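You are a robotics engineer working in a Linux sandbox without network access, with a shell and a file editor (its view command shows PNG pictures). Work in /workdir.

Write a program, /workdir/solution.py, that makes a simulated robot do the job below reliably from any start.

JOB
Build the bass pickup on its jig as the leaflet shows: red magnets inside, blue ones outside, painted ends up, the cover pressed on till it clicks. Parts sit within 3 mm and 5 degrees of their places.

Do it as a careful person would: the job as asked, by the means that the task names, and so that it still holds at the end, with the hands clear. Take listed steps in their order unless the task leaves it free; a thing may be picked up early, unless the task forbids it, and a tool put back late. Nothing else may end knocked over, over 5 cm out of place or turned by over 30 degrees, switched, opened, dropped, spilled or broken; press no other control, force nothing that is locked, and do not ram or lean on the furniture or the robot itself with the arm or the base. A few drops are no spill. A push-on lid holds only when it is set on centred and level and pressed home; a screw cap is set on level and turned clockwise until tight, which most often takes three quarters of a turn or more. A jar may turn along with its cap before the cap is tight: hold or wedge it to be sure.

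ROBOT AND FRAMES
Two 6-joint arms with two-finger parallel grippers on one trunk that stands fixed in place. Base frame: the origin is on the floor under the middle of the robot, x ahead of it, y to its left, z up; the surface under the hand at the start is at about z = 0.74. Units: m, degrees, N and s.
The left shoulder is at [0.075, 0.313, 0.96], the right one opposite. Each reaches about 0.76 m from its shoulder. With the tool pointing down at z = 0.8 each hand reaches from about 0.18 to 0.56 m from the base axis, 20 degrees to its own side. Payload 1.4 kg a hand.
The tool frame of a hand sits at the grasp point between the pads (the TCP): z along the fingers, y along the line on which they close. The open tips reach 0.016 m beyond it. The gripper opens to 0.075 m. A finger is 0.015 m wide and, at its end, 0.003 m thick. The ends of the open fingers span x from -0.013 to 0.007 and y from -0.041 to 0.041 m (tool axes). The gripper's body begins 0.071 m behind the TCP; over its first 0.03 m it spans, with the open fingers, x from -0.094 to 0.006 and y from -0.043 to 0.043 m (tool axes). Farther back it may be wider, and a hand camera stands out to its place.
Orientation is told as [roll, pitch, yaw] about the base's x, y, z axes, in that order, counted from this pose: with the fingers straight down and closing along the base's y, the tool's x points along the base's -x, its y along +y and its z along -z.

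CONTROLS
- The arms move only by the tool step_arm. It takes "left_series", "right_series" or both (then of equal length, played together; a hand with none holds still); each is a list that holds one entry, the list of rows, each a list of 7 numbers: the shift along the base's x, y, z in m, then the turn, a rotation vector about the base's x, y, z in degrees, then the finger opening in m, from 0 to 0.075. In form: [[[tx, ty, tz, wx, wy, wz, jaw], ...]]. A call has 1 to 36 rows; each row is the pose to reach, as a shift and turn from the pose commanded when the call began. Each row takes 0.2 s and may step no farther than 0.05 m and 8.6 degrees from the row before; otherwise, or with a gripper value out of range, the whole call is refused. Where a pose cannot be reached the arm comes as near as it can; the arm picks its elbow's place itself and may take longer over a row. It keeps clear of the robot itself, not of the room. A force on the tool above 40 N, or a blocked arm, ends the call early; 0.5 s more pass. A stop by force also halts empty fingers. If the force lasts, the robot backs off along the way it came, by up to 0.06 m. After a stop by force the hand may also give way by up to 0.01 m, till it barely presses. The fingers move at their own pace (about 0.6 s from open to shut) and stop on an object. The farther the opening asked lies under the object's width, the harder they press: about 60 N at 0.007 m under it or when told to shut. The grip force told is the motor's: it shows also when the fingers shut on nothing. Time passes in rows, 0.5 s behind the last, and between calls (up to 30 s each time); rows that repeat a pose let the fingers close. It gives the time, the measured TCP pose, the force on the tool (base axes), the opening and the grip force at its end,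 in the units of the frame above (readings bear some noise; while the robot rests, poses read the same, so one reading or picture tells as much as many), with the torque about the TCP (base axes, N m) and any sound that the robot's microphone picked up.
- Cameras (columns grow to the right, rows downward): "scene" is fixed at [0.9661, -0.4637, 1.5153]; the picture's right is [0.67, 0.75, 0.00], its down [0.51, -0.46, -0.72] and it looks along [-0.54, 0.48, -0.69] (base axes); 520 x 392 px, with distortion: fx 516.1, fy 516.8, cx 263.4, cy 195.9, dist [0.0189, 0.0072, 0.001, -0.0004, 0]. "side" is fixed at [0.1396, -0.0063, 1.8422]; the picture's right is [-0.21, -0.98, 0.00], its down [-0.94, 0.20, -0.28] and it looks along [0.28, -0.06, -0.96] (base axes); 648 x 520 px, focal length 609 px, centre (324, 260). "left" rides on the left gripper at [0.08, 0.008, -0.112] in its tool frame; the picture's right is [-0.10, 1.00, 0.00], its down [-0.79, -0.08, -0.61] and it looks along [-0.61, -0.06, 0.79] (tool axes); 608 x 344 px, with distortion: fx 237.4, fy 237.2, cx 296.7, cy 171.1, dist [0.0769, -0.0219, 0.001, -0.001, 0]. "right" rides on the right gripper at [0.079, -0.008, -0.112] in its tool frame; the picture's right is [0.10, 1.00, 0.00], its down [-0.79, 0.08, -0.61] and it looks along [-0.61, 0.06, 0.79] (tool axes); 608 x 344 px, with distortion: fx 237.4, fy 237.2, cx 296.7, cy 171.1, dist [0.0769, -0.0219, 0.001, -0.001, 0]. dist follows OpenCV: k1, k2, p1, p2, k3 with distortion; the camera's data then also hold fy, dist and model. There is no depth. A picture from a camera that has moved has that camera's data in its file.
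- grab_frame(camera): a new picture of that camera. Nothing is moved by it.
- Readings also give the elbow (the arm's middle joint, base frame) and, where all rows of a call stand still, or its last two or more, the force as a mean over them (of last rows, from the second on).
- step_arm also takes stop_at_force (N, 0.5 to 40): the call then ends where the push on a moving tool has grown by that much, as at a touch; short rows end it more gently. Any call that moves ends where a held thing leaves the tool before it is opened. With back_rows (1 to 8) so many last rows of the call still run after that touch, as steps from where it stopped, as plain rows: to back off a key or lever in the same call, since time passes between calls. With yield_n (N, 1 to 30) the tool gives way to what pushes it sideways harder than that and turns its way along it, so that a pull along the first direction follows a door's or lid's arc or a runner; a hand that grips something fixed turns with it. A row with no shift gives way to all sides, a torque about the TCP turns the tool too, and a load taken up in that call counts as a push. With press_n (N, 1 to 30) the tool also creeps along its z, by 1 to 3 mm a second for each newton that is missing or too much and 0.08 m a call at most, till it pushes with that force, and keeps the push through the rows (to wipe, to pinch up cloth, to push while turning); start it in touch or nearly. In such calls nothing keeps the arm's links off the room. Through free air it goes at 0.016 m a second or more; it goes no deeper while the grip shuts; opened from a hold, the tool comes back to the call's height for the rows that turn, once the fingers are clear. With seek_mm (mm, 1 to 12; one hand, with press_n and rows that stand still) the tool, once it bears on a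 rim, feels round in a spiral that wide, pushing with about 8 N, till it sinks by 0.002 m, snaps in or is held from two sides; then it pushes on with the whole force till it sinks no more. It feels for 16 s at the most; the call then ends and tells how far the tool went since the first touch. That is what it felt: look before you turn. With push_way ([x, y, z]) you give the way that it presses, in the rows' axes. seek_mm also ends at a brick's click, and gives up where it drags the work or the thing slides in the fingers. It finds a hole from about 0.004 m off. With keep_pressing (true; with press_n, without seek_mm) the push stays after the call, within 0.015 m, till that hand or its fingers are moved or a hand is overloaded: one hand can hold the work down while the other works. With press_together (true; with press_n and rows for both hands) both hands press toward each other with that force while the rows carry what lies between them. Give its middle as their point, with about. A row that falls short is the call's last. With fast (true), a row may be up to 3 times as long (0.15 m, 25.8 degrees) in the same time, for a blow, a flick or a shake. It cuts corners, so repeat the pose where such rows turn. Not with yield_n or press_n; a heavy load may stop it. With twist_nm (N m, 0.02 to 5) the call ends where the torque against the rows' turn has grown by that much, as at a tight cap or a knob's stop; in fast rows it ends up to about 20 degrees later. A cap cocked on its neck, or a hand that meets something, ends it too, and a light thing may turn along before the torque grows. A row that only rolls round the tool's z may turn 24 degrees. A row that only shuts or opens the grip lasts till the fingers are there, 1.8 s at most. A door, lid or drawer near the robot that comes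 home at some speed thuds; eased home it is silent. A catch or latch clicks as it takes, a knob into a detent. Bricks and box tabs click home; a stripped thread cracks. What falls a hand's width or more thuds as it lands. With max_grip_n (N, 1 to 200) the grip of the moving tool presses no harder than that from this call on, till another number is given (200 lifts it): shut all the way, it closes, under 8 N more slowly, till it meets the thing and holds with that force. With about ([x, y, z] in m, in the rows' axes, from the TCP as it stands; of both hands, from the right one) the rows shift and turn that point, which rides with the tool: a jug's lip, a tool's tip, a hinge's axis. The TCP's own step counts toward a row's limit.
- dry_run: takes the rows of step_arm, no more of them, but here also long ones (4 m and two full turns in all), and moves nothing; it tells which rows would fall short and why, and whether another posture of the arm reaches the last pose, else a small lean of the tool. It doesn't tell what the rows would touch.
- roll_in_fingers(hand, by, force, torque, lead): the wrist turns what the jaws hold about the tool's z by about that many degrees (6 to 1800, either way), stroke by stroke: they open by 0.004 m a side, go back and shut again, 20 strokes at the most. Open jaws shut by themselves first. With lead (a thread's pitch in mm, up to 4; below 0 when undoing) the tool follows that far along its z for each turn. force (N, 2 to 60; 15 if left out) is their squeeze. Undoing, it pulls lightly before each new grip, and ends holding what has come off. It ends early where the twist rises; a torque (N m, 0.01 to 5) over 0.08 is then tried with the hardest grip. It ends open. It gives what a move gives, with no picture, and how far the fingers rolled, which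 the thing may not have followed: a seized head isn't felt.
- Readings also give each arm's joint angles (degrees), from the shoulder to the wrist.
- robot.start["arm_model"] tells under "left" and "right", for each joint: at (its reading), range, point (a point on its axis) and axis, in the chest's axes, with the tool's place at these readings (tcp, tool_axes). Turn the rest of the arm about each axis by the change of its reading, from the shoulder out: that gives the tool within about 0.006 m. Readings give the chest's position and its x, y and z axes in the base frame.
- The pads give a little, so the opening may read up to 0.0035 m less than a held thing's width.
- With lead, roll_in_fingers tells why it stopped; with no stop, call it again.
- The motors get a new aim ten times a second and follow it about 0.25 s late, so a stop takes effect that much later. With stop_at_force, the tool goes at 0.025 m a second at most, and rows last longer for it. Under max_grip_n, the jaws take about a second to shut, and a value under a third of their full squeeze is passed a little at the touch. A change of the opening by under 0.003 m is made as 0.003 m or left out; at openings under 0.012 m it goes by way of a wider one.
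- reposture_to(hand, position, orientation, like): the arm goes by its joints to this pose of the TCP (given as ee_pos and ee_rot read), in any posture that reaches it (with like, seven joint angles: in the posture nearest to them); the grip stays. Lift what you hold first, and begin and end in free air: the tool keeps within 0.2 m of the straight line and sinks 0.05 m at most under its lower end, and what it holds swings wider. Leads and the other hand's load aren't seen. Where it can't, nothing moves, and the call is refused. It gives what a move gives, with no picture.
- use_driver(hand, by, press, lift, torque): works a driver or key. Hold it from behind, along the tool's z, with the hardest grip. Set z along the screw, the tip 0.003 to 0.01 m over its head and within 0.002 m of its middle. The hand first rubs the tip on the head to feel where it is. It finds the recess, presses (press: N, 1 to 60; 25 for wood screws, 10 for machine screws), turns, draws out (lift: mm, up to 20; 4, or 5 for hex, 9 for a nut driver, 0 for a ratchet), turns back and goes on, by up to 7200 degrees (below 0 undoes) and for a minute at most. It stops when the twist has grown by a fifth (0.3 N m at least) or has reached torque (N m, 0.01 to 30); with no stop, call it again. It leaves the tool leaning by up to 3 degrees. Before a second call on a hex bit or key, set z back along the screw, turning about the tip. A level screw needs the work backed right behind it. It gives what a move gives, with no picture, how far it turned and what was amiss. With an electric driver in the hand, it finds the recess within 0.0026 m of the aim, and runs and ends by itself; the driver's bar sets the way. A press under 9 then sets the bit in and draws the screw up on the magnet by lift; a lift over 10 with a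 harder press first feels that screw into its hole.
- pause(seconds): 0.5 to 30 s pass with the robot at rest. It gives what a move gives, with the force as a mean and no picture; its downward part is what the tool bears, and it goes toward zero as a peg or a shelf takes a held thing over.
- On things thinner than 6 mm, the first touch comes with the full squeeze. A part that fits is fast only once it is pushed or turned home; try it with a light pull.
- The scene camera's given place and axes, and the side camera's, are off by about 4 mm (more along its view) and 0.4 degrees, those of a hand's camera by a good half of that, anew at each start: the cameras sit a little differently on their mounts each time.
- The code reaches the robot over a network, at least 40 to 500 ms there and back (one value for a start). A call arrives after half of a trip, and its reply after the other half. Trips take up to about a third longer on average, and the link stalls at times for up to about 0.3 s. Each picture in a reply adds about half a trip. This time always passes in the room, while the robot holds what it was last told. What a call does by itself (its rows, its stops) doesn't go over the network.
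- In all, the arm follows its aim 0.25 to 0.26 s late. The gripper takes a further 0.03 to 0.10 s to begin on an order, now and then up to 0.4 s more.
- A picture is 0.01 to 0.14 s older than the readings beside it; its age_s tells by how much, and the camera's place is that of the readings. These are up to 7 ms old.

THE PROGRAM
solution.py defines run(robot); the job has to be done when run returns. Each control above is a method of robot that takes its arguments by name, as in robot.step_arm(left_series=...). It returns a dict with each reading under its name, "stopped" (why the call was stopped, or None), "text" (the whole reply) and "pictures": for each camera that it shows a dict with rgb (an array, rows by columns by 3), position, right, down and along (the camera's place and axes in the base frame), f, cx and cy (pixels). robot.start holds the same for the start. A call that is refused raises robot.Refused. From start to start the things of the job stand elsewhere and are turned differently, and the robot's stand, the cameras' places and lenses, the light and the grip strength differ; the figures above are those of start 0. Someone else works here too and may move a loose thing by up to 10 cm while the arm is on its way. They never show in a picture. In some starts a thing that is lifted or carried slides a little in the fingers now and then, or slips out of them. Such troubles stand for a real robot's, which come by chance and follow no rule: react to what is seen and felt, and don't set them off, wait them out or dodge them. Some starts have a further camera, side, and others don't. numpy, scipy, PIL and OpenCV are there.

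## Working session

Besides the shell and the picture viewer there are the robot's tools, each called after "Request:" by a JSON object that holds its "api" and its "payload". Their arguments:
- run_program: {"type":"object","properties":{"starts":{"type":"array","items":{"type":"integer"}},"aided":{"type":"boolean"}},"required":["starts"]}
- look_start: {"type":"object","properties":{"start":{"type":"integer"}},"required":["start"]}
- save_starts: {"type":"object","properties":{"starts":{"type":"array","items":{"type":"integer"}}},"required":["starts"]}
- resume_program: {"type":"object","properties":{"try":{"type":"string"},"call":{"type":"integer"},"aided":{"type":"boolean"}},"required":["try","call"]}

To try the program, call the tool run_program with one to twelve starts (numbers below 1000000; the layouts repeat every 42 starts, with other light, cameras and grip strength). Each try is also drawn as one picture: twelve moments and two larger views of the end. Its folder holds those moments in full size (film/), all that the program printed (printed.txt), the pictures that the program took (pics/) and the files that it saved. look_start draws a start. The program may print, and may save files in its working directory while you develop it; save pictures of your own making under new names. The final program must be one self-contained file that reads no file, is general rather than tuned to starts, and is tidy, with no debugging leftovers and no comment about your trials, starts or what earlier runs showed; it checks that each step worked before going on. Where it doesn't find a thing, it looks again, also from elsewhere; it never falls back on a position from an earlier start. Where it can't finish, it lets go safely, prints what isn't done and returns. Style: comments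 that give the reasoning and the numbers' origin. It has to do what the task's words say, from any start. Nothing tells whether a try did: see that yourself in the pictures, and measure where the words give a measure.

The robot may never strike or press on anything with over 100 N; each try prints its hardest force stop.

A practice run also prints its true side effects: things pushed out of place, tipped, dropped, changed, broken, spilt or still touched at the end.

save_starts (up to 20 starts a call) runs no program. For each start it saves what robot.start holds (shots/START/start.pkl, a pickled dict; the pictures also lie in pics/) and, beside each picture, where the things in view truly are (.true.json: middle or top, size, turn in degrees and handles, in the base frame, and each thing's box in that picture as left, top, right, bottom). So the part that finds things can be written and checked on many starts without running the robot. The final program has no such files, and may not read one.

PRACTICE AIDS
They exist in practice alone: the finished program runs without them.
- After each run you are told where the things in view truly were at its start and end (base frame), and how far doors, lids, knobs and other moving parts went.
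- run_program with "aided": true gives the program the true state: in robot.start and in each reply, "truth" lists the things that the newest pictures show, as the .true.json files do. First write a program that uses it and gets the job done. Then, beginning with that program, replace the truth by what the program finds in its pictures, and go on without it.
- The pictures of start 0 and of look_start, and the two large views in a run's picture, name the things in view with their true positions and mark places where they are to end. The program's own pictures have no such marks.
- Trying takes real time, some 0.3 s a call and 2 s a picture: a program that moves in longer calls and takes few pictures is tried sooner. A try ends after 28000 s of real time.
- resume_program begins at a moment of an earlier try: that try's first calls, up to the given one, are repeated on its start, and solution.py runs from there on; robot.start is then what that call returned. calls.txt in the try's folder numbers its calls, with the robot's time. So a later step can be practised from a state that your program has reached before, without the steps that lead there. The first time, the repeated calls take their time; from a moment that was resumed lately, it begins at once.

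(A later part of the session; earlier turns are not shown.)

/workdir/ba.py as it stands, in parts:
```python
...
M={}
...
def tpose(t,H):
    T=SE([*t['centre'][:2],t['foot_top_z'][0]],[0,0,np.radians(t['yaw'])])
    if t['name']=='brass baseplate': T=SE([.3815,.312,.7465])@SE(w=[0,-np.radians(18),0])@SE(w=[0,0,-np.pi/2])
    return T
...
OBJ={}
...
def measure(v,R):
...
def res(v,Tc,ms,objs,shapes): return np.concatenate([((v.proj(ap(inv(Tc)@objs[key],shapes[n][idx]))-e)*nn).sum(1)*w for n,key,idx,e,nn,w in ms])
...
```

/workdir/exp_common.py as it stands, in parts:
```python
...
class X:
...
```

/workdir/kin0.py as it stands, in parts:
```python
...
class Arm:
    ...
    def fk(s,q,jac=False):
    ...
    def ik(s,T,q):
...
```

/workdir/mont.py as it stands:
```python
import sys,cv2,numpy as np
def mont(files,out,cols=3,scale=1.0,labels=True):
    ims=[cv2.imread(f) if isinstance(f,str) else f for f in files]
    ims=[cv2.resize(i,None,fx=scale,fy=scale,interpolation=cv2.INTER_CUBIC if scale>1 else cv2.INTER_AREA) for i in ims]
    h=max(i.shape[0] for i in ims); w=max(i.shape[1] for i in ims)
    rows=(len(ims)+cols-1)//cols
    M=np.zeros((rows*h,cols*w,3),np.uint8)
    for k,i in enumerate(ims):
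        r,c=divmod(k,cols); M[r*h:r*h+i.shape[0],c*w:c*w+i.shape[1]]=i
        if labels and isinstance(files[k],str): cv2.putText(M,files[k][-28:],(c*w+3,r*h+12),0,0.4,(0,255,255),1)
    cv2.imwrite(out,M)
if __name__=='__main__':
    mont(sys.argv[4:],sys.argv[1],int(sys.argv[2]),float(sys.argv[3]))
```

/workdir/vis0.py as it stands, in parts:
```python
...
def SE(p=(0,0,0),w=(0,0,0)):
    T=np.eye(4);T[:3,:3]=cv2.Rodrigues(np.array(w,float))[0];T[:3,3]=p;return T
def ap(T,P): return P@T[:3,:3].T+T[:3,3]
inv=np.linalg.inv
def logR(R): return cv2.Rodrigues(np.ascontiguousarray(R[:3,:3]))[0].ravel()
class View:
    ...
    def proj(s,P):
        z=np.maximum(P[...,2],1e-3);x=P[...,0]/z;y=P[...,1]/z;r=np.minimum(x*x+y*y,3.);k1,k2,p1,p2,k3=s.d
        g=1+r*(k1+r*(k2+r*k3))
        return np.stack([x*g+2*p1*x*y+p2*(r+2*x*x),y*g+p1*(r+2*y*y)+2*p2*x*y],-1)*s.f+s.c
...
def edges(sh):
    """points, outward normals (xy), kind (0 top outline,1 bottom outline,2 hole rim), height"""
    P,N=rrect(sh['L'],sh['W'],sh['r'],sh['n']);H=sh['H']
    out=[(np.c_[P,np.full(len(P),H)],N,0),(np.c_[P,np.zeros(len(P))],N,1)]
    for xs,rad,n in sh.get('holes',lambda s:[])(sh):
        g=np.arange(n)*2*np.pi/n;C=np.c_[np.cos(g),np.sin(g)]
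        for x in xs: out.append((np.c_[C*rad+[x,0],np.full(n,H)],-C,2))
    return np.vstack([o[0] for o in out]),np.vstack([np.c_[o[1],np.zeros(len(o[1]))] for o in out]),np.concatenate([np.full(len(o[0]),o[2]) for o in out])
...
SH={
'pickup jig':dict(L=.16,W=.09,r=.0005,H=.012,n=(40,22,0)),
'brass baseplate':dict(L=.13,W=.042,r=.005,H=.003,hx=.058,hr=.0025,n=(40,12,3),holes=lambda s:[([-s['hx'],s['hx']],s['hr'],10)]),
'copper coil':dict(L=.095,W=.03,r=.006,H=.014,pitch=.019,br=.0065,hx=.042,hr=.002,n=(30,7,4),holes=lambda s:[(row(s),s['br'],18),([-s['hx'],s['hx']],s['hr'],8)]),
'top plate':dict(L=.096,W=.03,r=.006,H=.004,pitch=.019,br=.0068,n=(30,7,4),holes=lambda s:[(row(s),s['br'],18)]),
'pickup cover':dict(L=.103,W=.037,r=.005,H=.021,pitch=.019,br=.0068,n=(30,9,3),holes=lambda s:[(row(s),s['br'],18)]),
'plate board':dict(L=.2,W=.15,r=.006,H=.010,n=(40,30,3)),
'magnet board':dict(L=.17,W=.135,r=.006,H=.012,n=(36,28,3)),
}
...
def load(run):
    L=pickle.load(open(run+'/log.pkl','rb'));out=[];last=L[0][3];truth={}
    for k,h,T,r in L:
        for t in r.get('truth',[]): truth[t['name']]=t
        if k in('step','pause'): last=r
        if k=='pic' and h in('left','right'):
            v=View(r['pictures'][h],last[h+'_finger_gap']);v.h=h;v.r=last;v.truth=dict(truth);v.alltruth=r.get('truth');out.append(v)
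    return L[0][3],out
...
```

View /workdir/v/a.png

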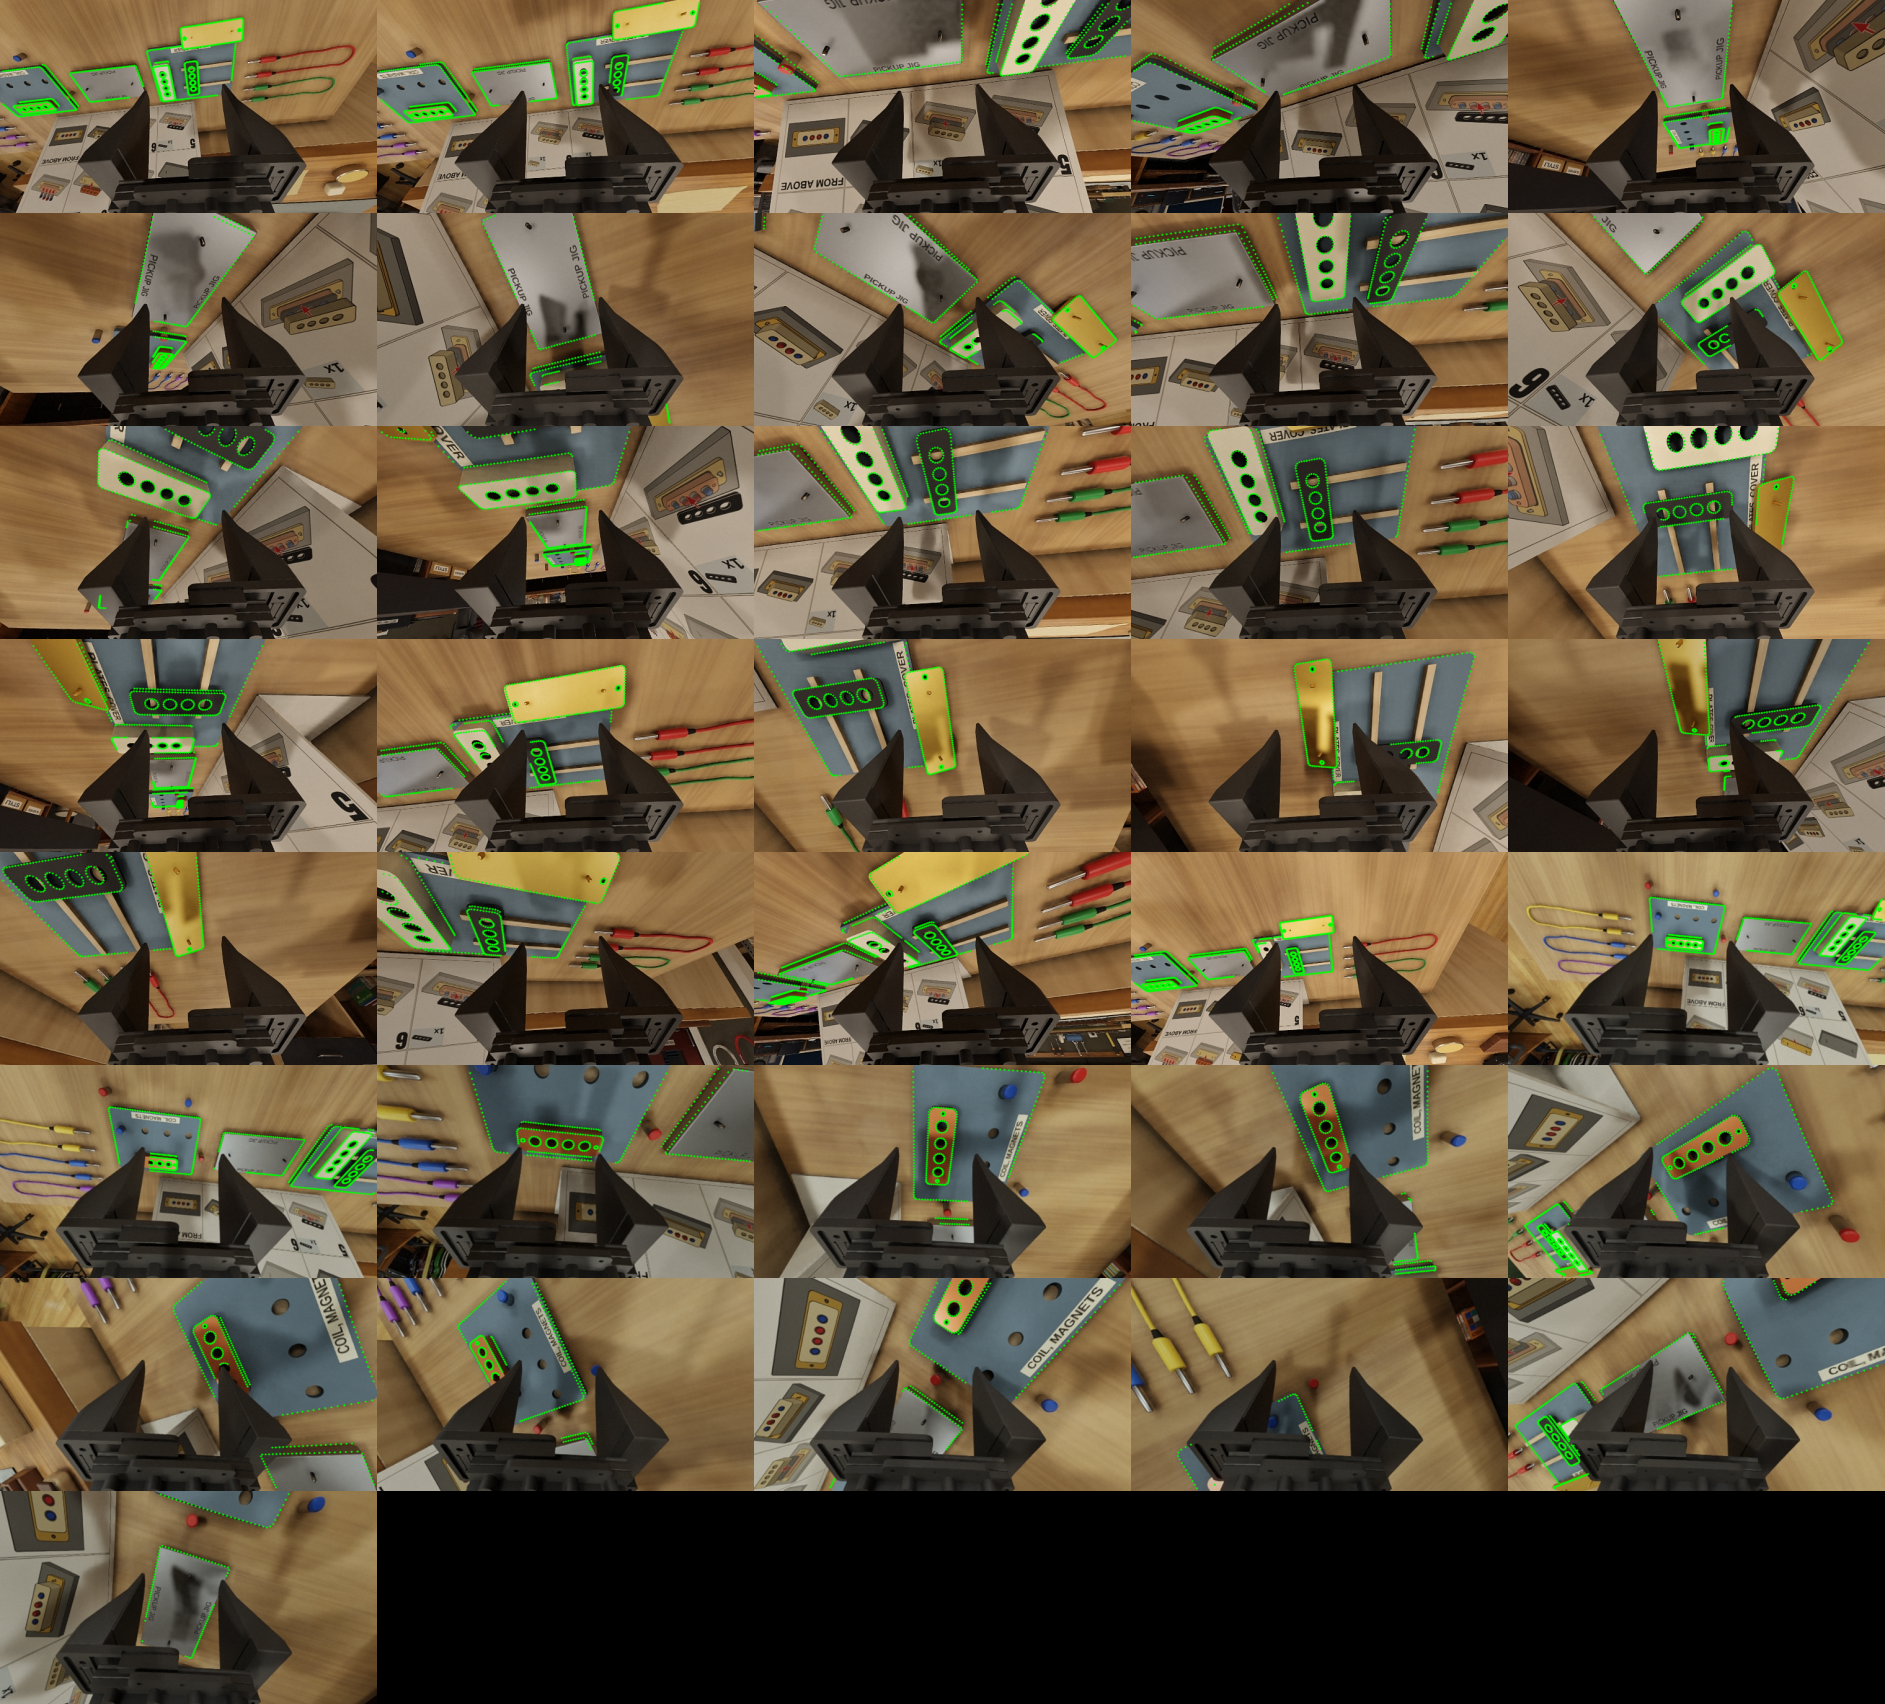

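```bash
cd /workdir; cat > ba2.py <<'E'
from ba import *
import warnings;warnings.simplefilter('ignore')
from scipy.sparse import lil_matrix
for v,T in zip(V,pickle.load(open('ba1.pkl','rb'))): v.Tt=T
V=[v for i,v in enumerate(V) if i not in(33,35)]
FREE=[('pickup jig',k) for k in('W','H')]+[('brass baseplate',k) for k in('L','W','r','hx','hr')]+[('copper coil',k) for k in('L','W','r','H','pitch','br','hx','hr')]+[('top plate',k) for k in('L','W','r','H','pitch','br')]+[('pickup cover',k) for k in('L','W','r','H','pitch','br')]+[(b,k) for b in('plate board','magnet board') for k in('L','W','r','H')]
keys=[k for k in OBJ if k[0]!='pickup jig']
for R in(3,2,2,1.5):
    MS=[measure(v,R) for v in V]
    n=len(V)*6+len(keys)*6+len(FREE)
    def unpack(x):
        objs=dict(OBJ)
        for j,k in enumerate(keys):
            a=x[len(V)*6+j*6:][:6];objs[k]=OBJ[k]@SE(a[:3]*.1,a[3:])
        sh={k:dict(s) for k,s in SH.items()}
        for (a,b),d in zip(FREE,x[-len(FREE):]): sh[a][b]+=d*.1
        return [v.Tt@SE(x[i*6:i*6+3]*.1,x[i*6+3:i*6+6]) for i,v in enumerate(V)],objs,sh
    def f(x):
        Ts,objs,sh=unpack(x);shapes={k:edges(s)[0] for k,s in sh.items()}
        return np.concatenate([res(v,T,ms,objs,shapes) for v,T,ms in zip(V,Ts,MS)])
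    x=np.zeros(n)
    r0=f(x);J=np.array([(f(np.eye(n)[i]*1e-5)-r0)/1e-5 for i in range(n)]).T
    for it in range(8):
        r=r0+J@x;w=1/(1+(r/.35)**2);x-=np.linalg.solve(J.T@(J*w[:,None])+np.eye(n),J.T@(w*r))
    Ts,objs,sh=unpack(x);OBJ.update(objs)
    for k in SH: SH[k].update(sh[k])
    for v,T in zip(V,Ts): v.Tt=T
    print(R,np.median(np.abs(f(x*0))))
for k,s in SH.items(): print(k,{a:round(float(b)*1e3,2) for a,b in s.items() if a not in('n','holes')})
for k,T in OBJ.items(): print(k,(T[:3,3]*1e3).round(1),Ro.from_matrix(T[:3,:3]).as_euler('xyz',degrees=True).round(2))
pickle.dump(([v.Tt for v in V],OBJ),open('ba2.pkl','wb'))
# rectified crops of the pins: vertical plane through the pin, facing the camera
def pin(key,x,z0,hw=.008,h=.022):
    out=[]
    for v in V:
        T=OBJ[key];o=ap(inv(T),v.Tt[:3,3]);d=o-[x,0,z0]
        if np.linalg.norm(d)>.17 or np.hypot(*d[:2])<.55*np.linalg.norm(d): continue
        e=np.array([-d[1],d[0],0]);e/=np.linalg.norm(e)
        U,Z=np.meshgrid(np.arange(-hw,hw,1e-4),np.arange(h,-.004,-1e-4))
        uv=v.proj(ap(inv(v.Tt)@T,np.array([x,0,z0])+U[...,None]*e+Z[...,None]*[0,0,1])).astype(np.float32)
        if uv.min()<0 or uv[...,0].max()>607 or uv[...,1].max()>343 or M[v.h][int(uv[130,80,1]),int(uv[130,80,0])]: continue
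        im=cv2.remap(v.rgb[:,:,::-1].copy(),uv[...,0],uv[...,1],cv2.INTER_LANCZOS4)
        for z in(0,5,10,15,20): cv2.line(im,(0,int((h-z*1e-3)*1e4)),(25,int((h-z*1e-3)*1e4)),(0,255,0))
        for u in range(-4,5): cv2.line(im,(80+u*10,0),(80+u*10,20 if u%2==0 else 10),(0,255,0))
        cv2.putText(im,'%d'%np.degrees(np.arctan2(d[2],np.hypot(*d[:2]))),(120,250),0,.5,(0,255,255))
        out.append(im)
    return out
kj=[k for k in OBJ if k[0]=='pickup jig'][0];kb=[k for k in OBJ if k[0]=='brass baseplate'][0]
hx=SH['brass baseplate']['hx'];px=SH['copper coil']['hx']
mont(pin(kj,-hx,SH['pickup jig']['H'])+pin(kj,hx,SH['pickup jig']['H'])+pin(kb,px,.003)+pin(kb,-px,.003),'v/a.png',11)
E
time python3 ba2.py
```

```text
3 0.11532397156058274
2 0.09881086131652289
2 0.09762052363142244
1.5 0.0959628403459999
pickup jig {'L': 160.0, 'W': 89.21, 'r': 0.5, 'H': 15.53}
brass baseplate {'L': 131.23, 'W': 42.5, 'r': 5.49, 'H': 3.0, 'hx': 58.46, 'hr': 2.24}
copper coil {'L': 95.23, 'W': 29.43, 'r': 7.66, 'H': 14.92, 'pitch': 19.61, 'br': 6.11, 'hx': 42.22, 'hr': 1.95}
top plate {'L': 96.72, 'W': 30.28, 'r': 6.41, 'H': 3.95, 'pitch': 19.63, 'br': 6.51}
pickup cover {'L': 103.85, 'W': 37.46, 'r': 5.39, 'H': 20.83, 'pitch': 19.6, 'br': 6.78}
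plate board {'L': 201.52, 'W': 147.69, 'r': 6.35, 'H': 9.79}
magnet board {'L': 170.95, 'W': 135.61, 'r': 6.7, 'H': 11.84}
('pickup jig', (0.47, 0.05, 0.753)) [470.  50. 740.] [  0.   0. -90.]
('brass baseplate', (0.383, 0.312, 0.754)) [383.4 313.8 749.5] [ 1.816e+01  5.000e-02 -9.005e+01]
('copper coil', (0.505, -0.165, 0.759)) [ 504.7 -166.1  751.3] [ -0.2    0.11 -89.99]
('top plate', (0.477, 0.262, 0.759)) [476.4 263.7 757.8] [-0.04  0.2  -0.03]
('pickup cover', (0.477, 0.192, 0.76)) [476.3 193.1 750.9] [-0.01  0.17 -0.06]
('plate board', (0.47, 0.265, 0.748)) [471.5 266.7 740.9] [ -0.22   0.1  -90.02]
('magnet board', (0.47, -0.165, 0.746)) [ 469.5 -166.1  740.4] [-1.300e-01  4.000e-02 -9.003e+01]
('pickup cover', (0.447, 0.199, 0.76)) [446.9 200.5 750.8] [ 0.16  0.16 -0.91]
real	0m16.520s
user	0m17.421s
sys	0m0.679s
```

View /workdir/v/a.png

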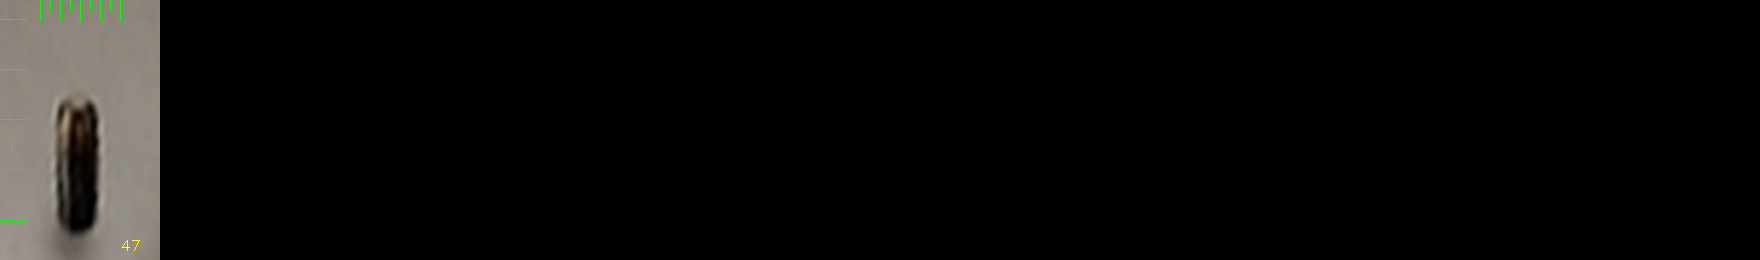

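```bash
cd /workdir; sed -i 's/if np.linalg.norm(d)>.17 or np.hypot(\*d\[:2\])<.55\*np.linalg.norm(d)/if np.linalg.norm(d)>.19 or np.hypot(*d[:2])<.4*np.linalg.norm(d)/; s/if uv.min()<0 or uv\[...,0\].max()>607 or uv\[...,1\].max()>343 or M\[v.h\]\[int(uv\[130,80,1\]),int(uv\[130,80,0\])\]: continue/if uv[130,80].min()<8 or uv[130,80,0]>600 or uv[130,80,1]>335 or M[v.h][int(uv[130,80,1]),int(uv[130,80,0])]: continue/' ba2.py
cat >> ba2.py <<'E'
def crop(i,u,v_,w=40,h=40,s=8): return cv2.resize(V[i].rgb[max(v_-h,0):v_+h,max(u-w,0):u+w,::-1],None,fx=s/2,fy=s/2,interpolation=cv2.INTER_LANCZOS4)
A=cv2.imread('v/a.png')
mont([crop(2,55,110),crop(3,170,160),crop(14,430,110),crop(17,275,40),crop(18,295,40),crop(15,130,90),crop(27,300,75),crop(29,420,190),crop(29,505,260),crop(31,150,40),crop(32,465,215),crop(26,450,110)],'v/b.png',6)
B=cv2.imread('v/b.png');w=max(A.shape[1],B.shape[1]);cv2.imwrite('v/a.png',np.vstack([np.pad(X,((0,0),(0,w-X.shape[1]),(0,0))) for X in(A,B)]))
E
python3 ba2.py >/dev/null
```

```text
(no output)
```

View /workdir/v/a.png

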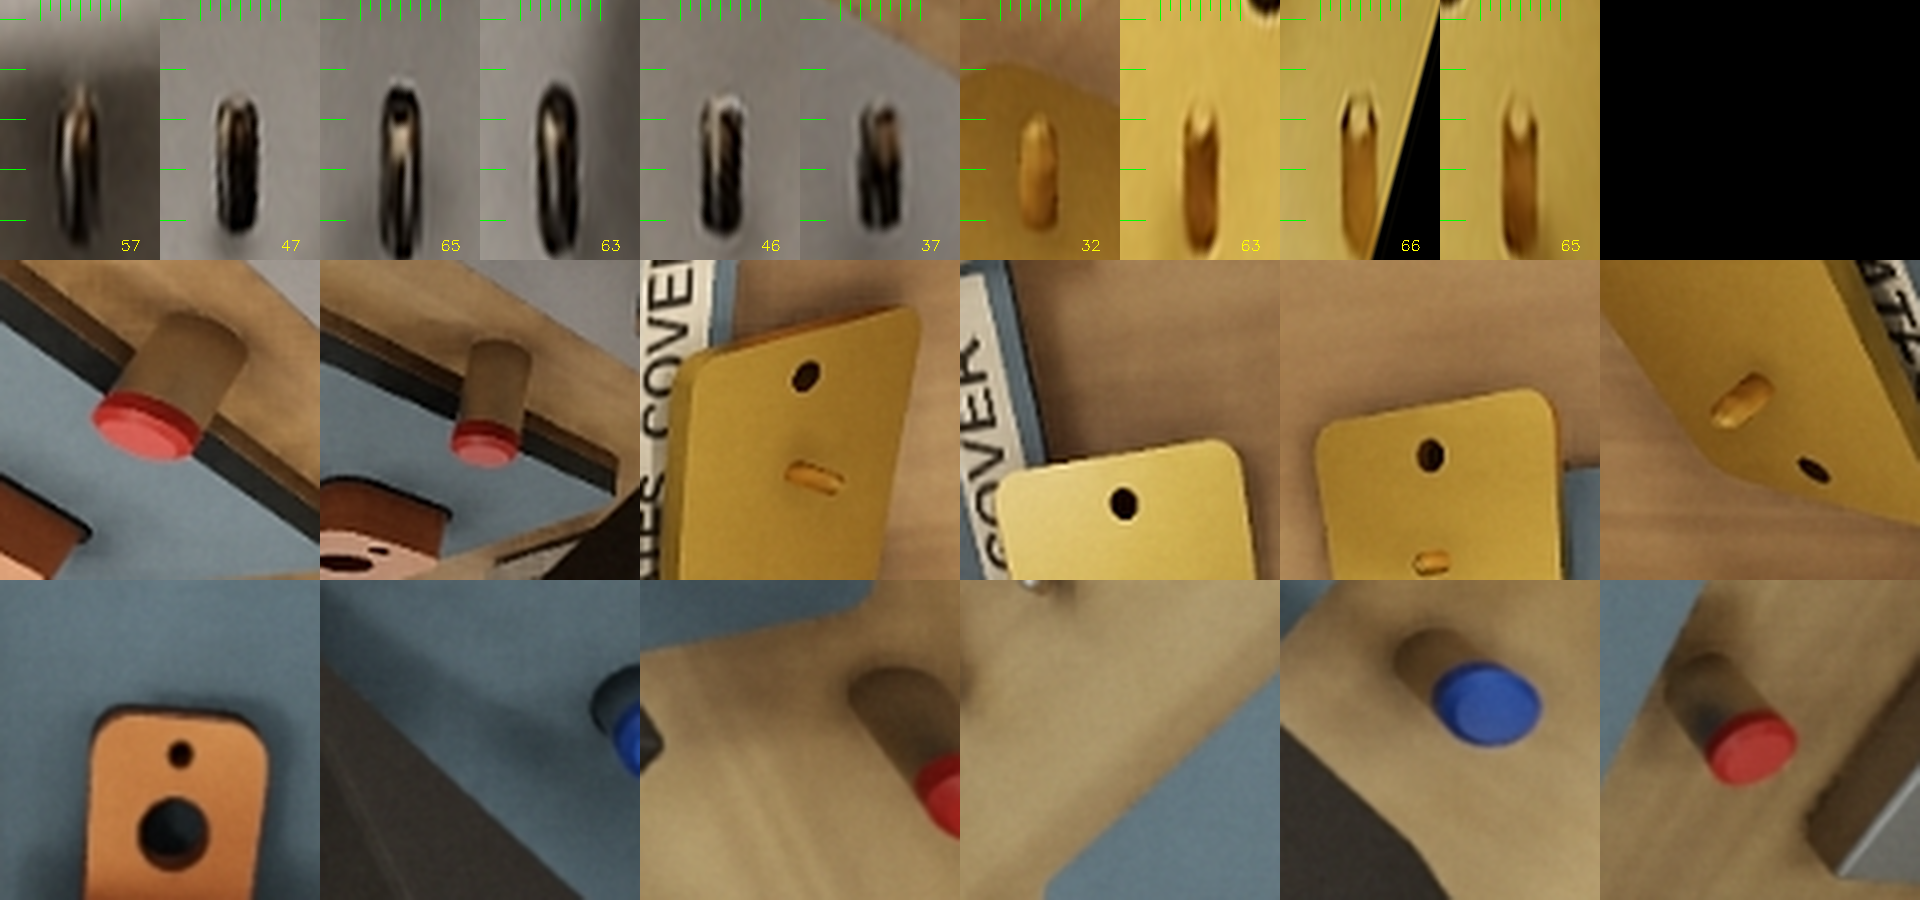

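```bash
cd /workdir
python3 - <<'E'
import re
s=open('vis0.py').read()
s=s.replace("L=.16,W=.09,r=.0005,H=.012","L=.159,W=.089,r=.0005,H=.015").replace("r=.005,H=.003,hx=.058,hr=.0025","r=.0054,H=.004,hx=.058,hr=.0023").replace("L=.095,W=.03,r=.006,H=.014,pitch=.019,br=.0065","L=.0944,W=.0291,r=.0075,H=.014,pitch=.0195,br=.0061").replace("r=.006,H=.004,pitch=.019,br=.0068","r=.0063,H=.004,pitch=.0195,br=.0065").replace("r=.005,H=.021,pitch=.019,br=.0068","r=.0053,H=.021,pitch=.0195,br=.00675").replace("W=.15,r=.006,H=.010","W=.147,r=.006,H=.010")
open('vis0.py','w').write(s)
s=open('ba2.py').read()
s=s.replace("FREE=[('pickup jig',k) for k in('W','H')]","FREE=[('pickup jig',k) for k in('L','W')]").replace("[('top plate',k) for k in('L',","[('top plate',k) for k in(").replace("[('pickup cover',k) for k in('L',","[('pickup cover',k) for k in(").replace("for k in('L','W','r','H')]","for k in('W','r','H')]")
open('ba2.py','w').write(s)
E
python3 -W ignore ba.py >/dev/null; python3 ba2.py
cat > cal.py <<'E'
from vis0 import *
from kin0 import Arm
from scipy.optimize import least_squares
np.set_printoptions(precision=2,suppress=True,linewidth=170)
st,V=load('runs/008_start15');V=[v for i,v in enumerate(V) if i not in(33,35)]
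Ts,_=pickle.load(open('ba2.pkl','rb'))
def grav(a,q):
    T,J,P,A=a.fk(q,True)
    C=[(P[1]+P[2])/2,(P[2]+P[3])/2,P[4],P[5],P[5]+T[:3,2]*.04];m=[1.47,.98,.46,.35,.75];first=[1,2,3,4,5]
    return np.array([sum(np.dot(A[j],np.cross(C[k]-P[j],[0,0,-9.81*m[k]])) for k in range(5) if first[k]>=j) for j in range(6)])
for h in('left','right'):
    a=Arm(st['arm_model'][h],np.array(st['chest position']));p0=st['pictures'][h];X=inv(a.T0)@View(p0).T
    D=[];prev=a.q0
    for v,T in zip(V,Ts):
        if v.h!=h: continue
        q=a.ik(v.T@inv(X),np.radians(np.array(v.r[h+'_joint angles'])[[0,1,3,4,5,6]]))[0]
        D.append((q,grav(a,q),np.sign(q-prev),T));prev=q
    def pred(x,q,g,s):
        return SE(x[24:27]*.1,x[27:30])@a.fk(q+x[:6]+x[6:12]*g*.1+x[12:18]*s)@X@SE(x[18:21]*.1,x[21:24])
    def f(x):
        r=[]
        for q,g,s,T in D:
            P=pred(x,q,g,s)@inv(X);Q=T@inv(X);r+=[(Q[:3,3]-P[:3,3])*1e3,np.degrees(logR(Q@inv(P)))*4]
        return np.concatenate(r)
    for name,idx in(('off',[*range(6)]),('off+mount',[*range(6),*range(18,24)]),('+sag',[*range(12),*range(18,24)]),('+lash',[*range(24)]),('+base',[*range(30)])):
        def g(y): x=np.zeros(30);x[idx]=y;return np.r_[f(x),y*10]
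        r=least_squares(g,np.zeros(len(idx)),loss='soft_l1');x=np.zeros(30);x[idx]=r.x;e=f(x).reshape(-1,6)/[1,1,1,4,4,4]
        print(h,name,'rms',np.sqrt((e**2).mean(0)));print('    off',np.degrees(x[:6]),'sag deg/Nm',np.degrees(x[6:12])*.1,'lash',np.degrees(x[12:18]),'mount',x[18:21]*100,np.degrees(x[21:24]),'base',x[24:27]*100,np.degrees(x[27:30]))
    print(np.array([d[1] for d in D])[:4])
E
python3 cal.py
```

```text
3 0.11199325385328628
2 0.09755591062523403
2 0.09663620705802402
1.5 0.09542104006756037
pickup jig {'L': 159.32, 'W': 88.56, 'r': 0.5, 'H': 15.0}
brass baseplate {'L': 130.27, 'W': 42.21, 'r': 5.46, 'H': 4.0, 'hx': 58.02, 'hr': 2.22}
copper coil {'L': 94.62, 'W': 29.26, 'r': 7.59, 'H': 14.74, 'pitch': 19.48, 'br': 6.07, 'hx': 41.95, 'hr': 1.95}
top plate {'L': 96.0, 'W': 30.04, 'r': 6.36, 'H': 3.92, 'pitch': 19.49, 'br': 6.46}
pickup cover {'L': 103.0, 'W': 37.16, 'r': 5.31, 'H': 20.71, 'pitch': 19.45, 'br': 6.73}
plate board {'L': 200.0, 'W': 146.59, 'r': 6.26, 'H': 9.7}
magnet board {'L': 170.0, 'W': 134.91, 'r': 6.7, 'H': 11.71}
('pickup jig', (0.47, 0.05, 0.753)) [470.  50. 740.] [  0.   0. -90.]
('brass baseplate', (0.383, 0.312, 0.754)) [384.7 311.8 747.2] [ 1.828e+01 -9.000e-02 -9.009e+01]
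('copper coil', (0.505, -0.165, 0.759)) [ 504.4 -164.9  751.2] [-3.200e-01 -3.000e-02 -9.003e+01]
('top plate', (0.477, 0.262, 0.759)) [476.6 261.9 756.6] [-0.16  0.13 -0.07]
('pickup cover', (0.477, 0.192, 0.76)) [476.5 191.8 749.9] [-0.07  0.02 -0.14]
('plate board', (0.47, 0.265, 0.748)) [471.8 264.9 739.8] [-1.400e-01 -2.000e-02 -9.007e+01]
('magnet board', (0.47, -0.165, 0.746)) [ 469.5 -164.9  740.2] [-8.000e-02 -4.000e-02 -9.012e+01]
('pickup cover', (0.447, 0.199, 0.76)) [447.3 199.2 749.8] [ 0.03  0.08 -0.96]
left off rms [1.24 1.4  2.21 0.23 0.23 0.2 ]
    off [ 0.69 -1.81  2.89 -3.13  0.95 -1.69] sag deg/Nm [0. 0. 0. 0. 0. 0.] lash [0. 0. 0. 0. 0. 0.] mount [0. 0. 0.] [0. 0. 0.] base [0. 0. 0.] [0. 0. 0.]
left off+mount rms [1.08 1.11 1.66 0.23 0.23 0.2 ]
    off [ 0.7  -1.3   2.72 -3.47  0.95 -1.23] sag deg/Nm [0. 0. 0. 0. 0. 0.] lash [0. 0. 0. 0. 0. 0.] mount [ 1.    0.73 -3.52] [-0.   -0.28  0.35] base [0. 0. 0.] [0. 0. 0.]
left +sag rms [0.72 1.07 0.8  0.2  0.26 0.2 ]
    off [ 0.67 -3.04  3.05 -3.2   0.9  -1.22] sag deg/Nm [ 0.    0.14 -0.07  0.23  0.35 -0.  ] lash [0. 0. 0. 0. 0. 0.] mount [ 0.96 -0.21 -1.8 ] [ 0.01 -0.28  0.4 ] base [0. 0. 0.] [0. 0. 0.]
left +lash rms [0.66 0.75 0.8  0.19 0.25 0.06]
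    off [ 0.66 -3.05  2.74 -3.3   0.87 -1.22] sag deg/Nm [ 0.    0.15  0.01  0.08  0.24 -0.  ] lash [-0.13 -0.07 -0.03 -0.07 -0.1  -0.05] mount [ 1.01  0.28 -2.09] [ 0.01 -0.24  0.39] base [0. 0. 0.] [0. 0. 0.]
left +base rms [0.23 0.32 0.26 0.07 0.1  0.03]
    off [-0.71  0.08  0.55 -2.62  0.68 -1.53] sag deg/Nm [-0.    0.05 -0.    0.25  0.21  0.  ] lash [-0.17 -0.04 -0.   -0.05 -0.11 -0.05] mount [ 1.19  0.24 -2.24] [-0.05 -0.39  0.48] base [ 0.8  -0.53 -0.28] [ 0.07 -0.76 -0.85]
[[ 0.    8.16  5.23  0.17 -0.01  0.  ]
 [ 0.    9.6   5.22  0.16 -0.    0.  ]
 [ 0.   11.52  5.49  0.72 -0.08 -0.  ]
 [ 0.   11.36  5.43  0.87 -0.06 -0.  ]]
right off rms [2.81 3.   1.54 0.26 0.41 0.15]
    off [-0.16  1.72 -2.47  2.45  0.55 -0.02] sag deg/Nm [0. 0. 0. 0. 0. 0.] lash [0. 0. 0. 0. 0. 0.] mount [0. 0. 0.] [0. 0. 0.] base [0. 0. 0.] [0. 0. 0.]
right off+mount rms [2.05 2.65 0.77 0.14 0.24 0.14]
    off [-0.4   1.35 -2.54  3.15  0.74  0.16] sag deg/Nm [0. 0. 0. 0. 0. 0.] lash [0. 0. 0. 0. 0. 0.] mount [0.62 1.47 4.66] [-0.45  0.33 -0.22] base [0. 0. 0.] [0. 0. 0.]
right +sag rms [1.13 2.7  0.58 0.14 0.16 0.13]
    off [-0.36  3.03 -2.35  2.6   0.57 -0.02] sag deg/Nm [-0.   -0.1  -0.08  0.46 -0.28  0.  ] lash [0. 0. 0. 0. 0. 0.] mount [0.16 2.11 0.7 ] [-0.27  0.15 -0.12] base [0. 0. 0.] [0. 0. 0.]
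right +lash rms [0.89 2.05 0.67 0.1  0.12 0.19]
    off [-0.29  2.82 -2.85  2.79  0.58 -0.01] sag deg/Nm [ 0.   -0.09  0.02  0.13 -0.41 -0.  ] lash [-0.18  0.02  0.12 -0.09 -0.09  0.01] mount [0.15 2.16 1.4 ] [-0.32  0.16 -0.1 ] base [0. 0. 0.] [0. 0. 0.]
right +base rms [0.98 1.04 0.39 0.07 0.12 0.12]
    off [-2.81  1.8  -1.46  1.86  0.63  0.34] sag deg/Nm [ 0.   -0.02  0.17  0.14  0.06 -0.  ] lash [-0.09 -0.12  0.   -0.04 -0.07  0.03] mount [ 0.6   1.45 -0.28] [-0.41  0.11 -0.07] base [2.58 1.96 0.55] [ 0.27 -0.66  2.86]
[[ 0.    9.08  5.24  0.19  0.    0.  ]
 [ 0.   10.29  5.23  0.16  0.   -0.  ]
 [ 0.   11.88  5.3   0.45 -0.03  0.  ]
 [ 0.   12.43  5.05  0.07 -0.1  -0.  ]]
```

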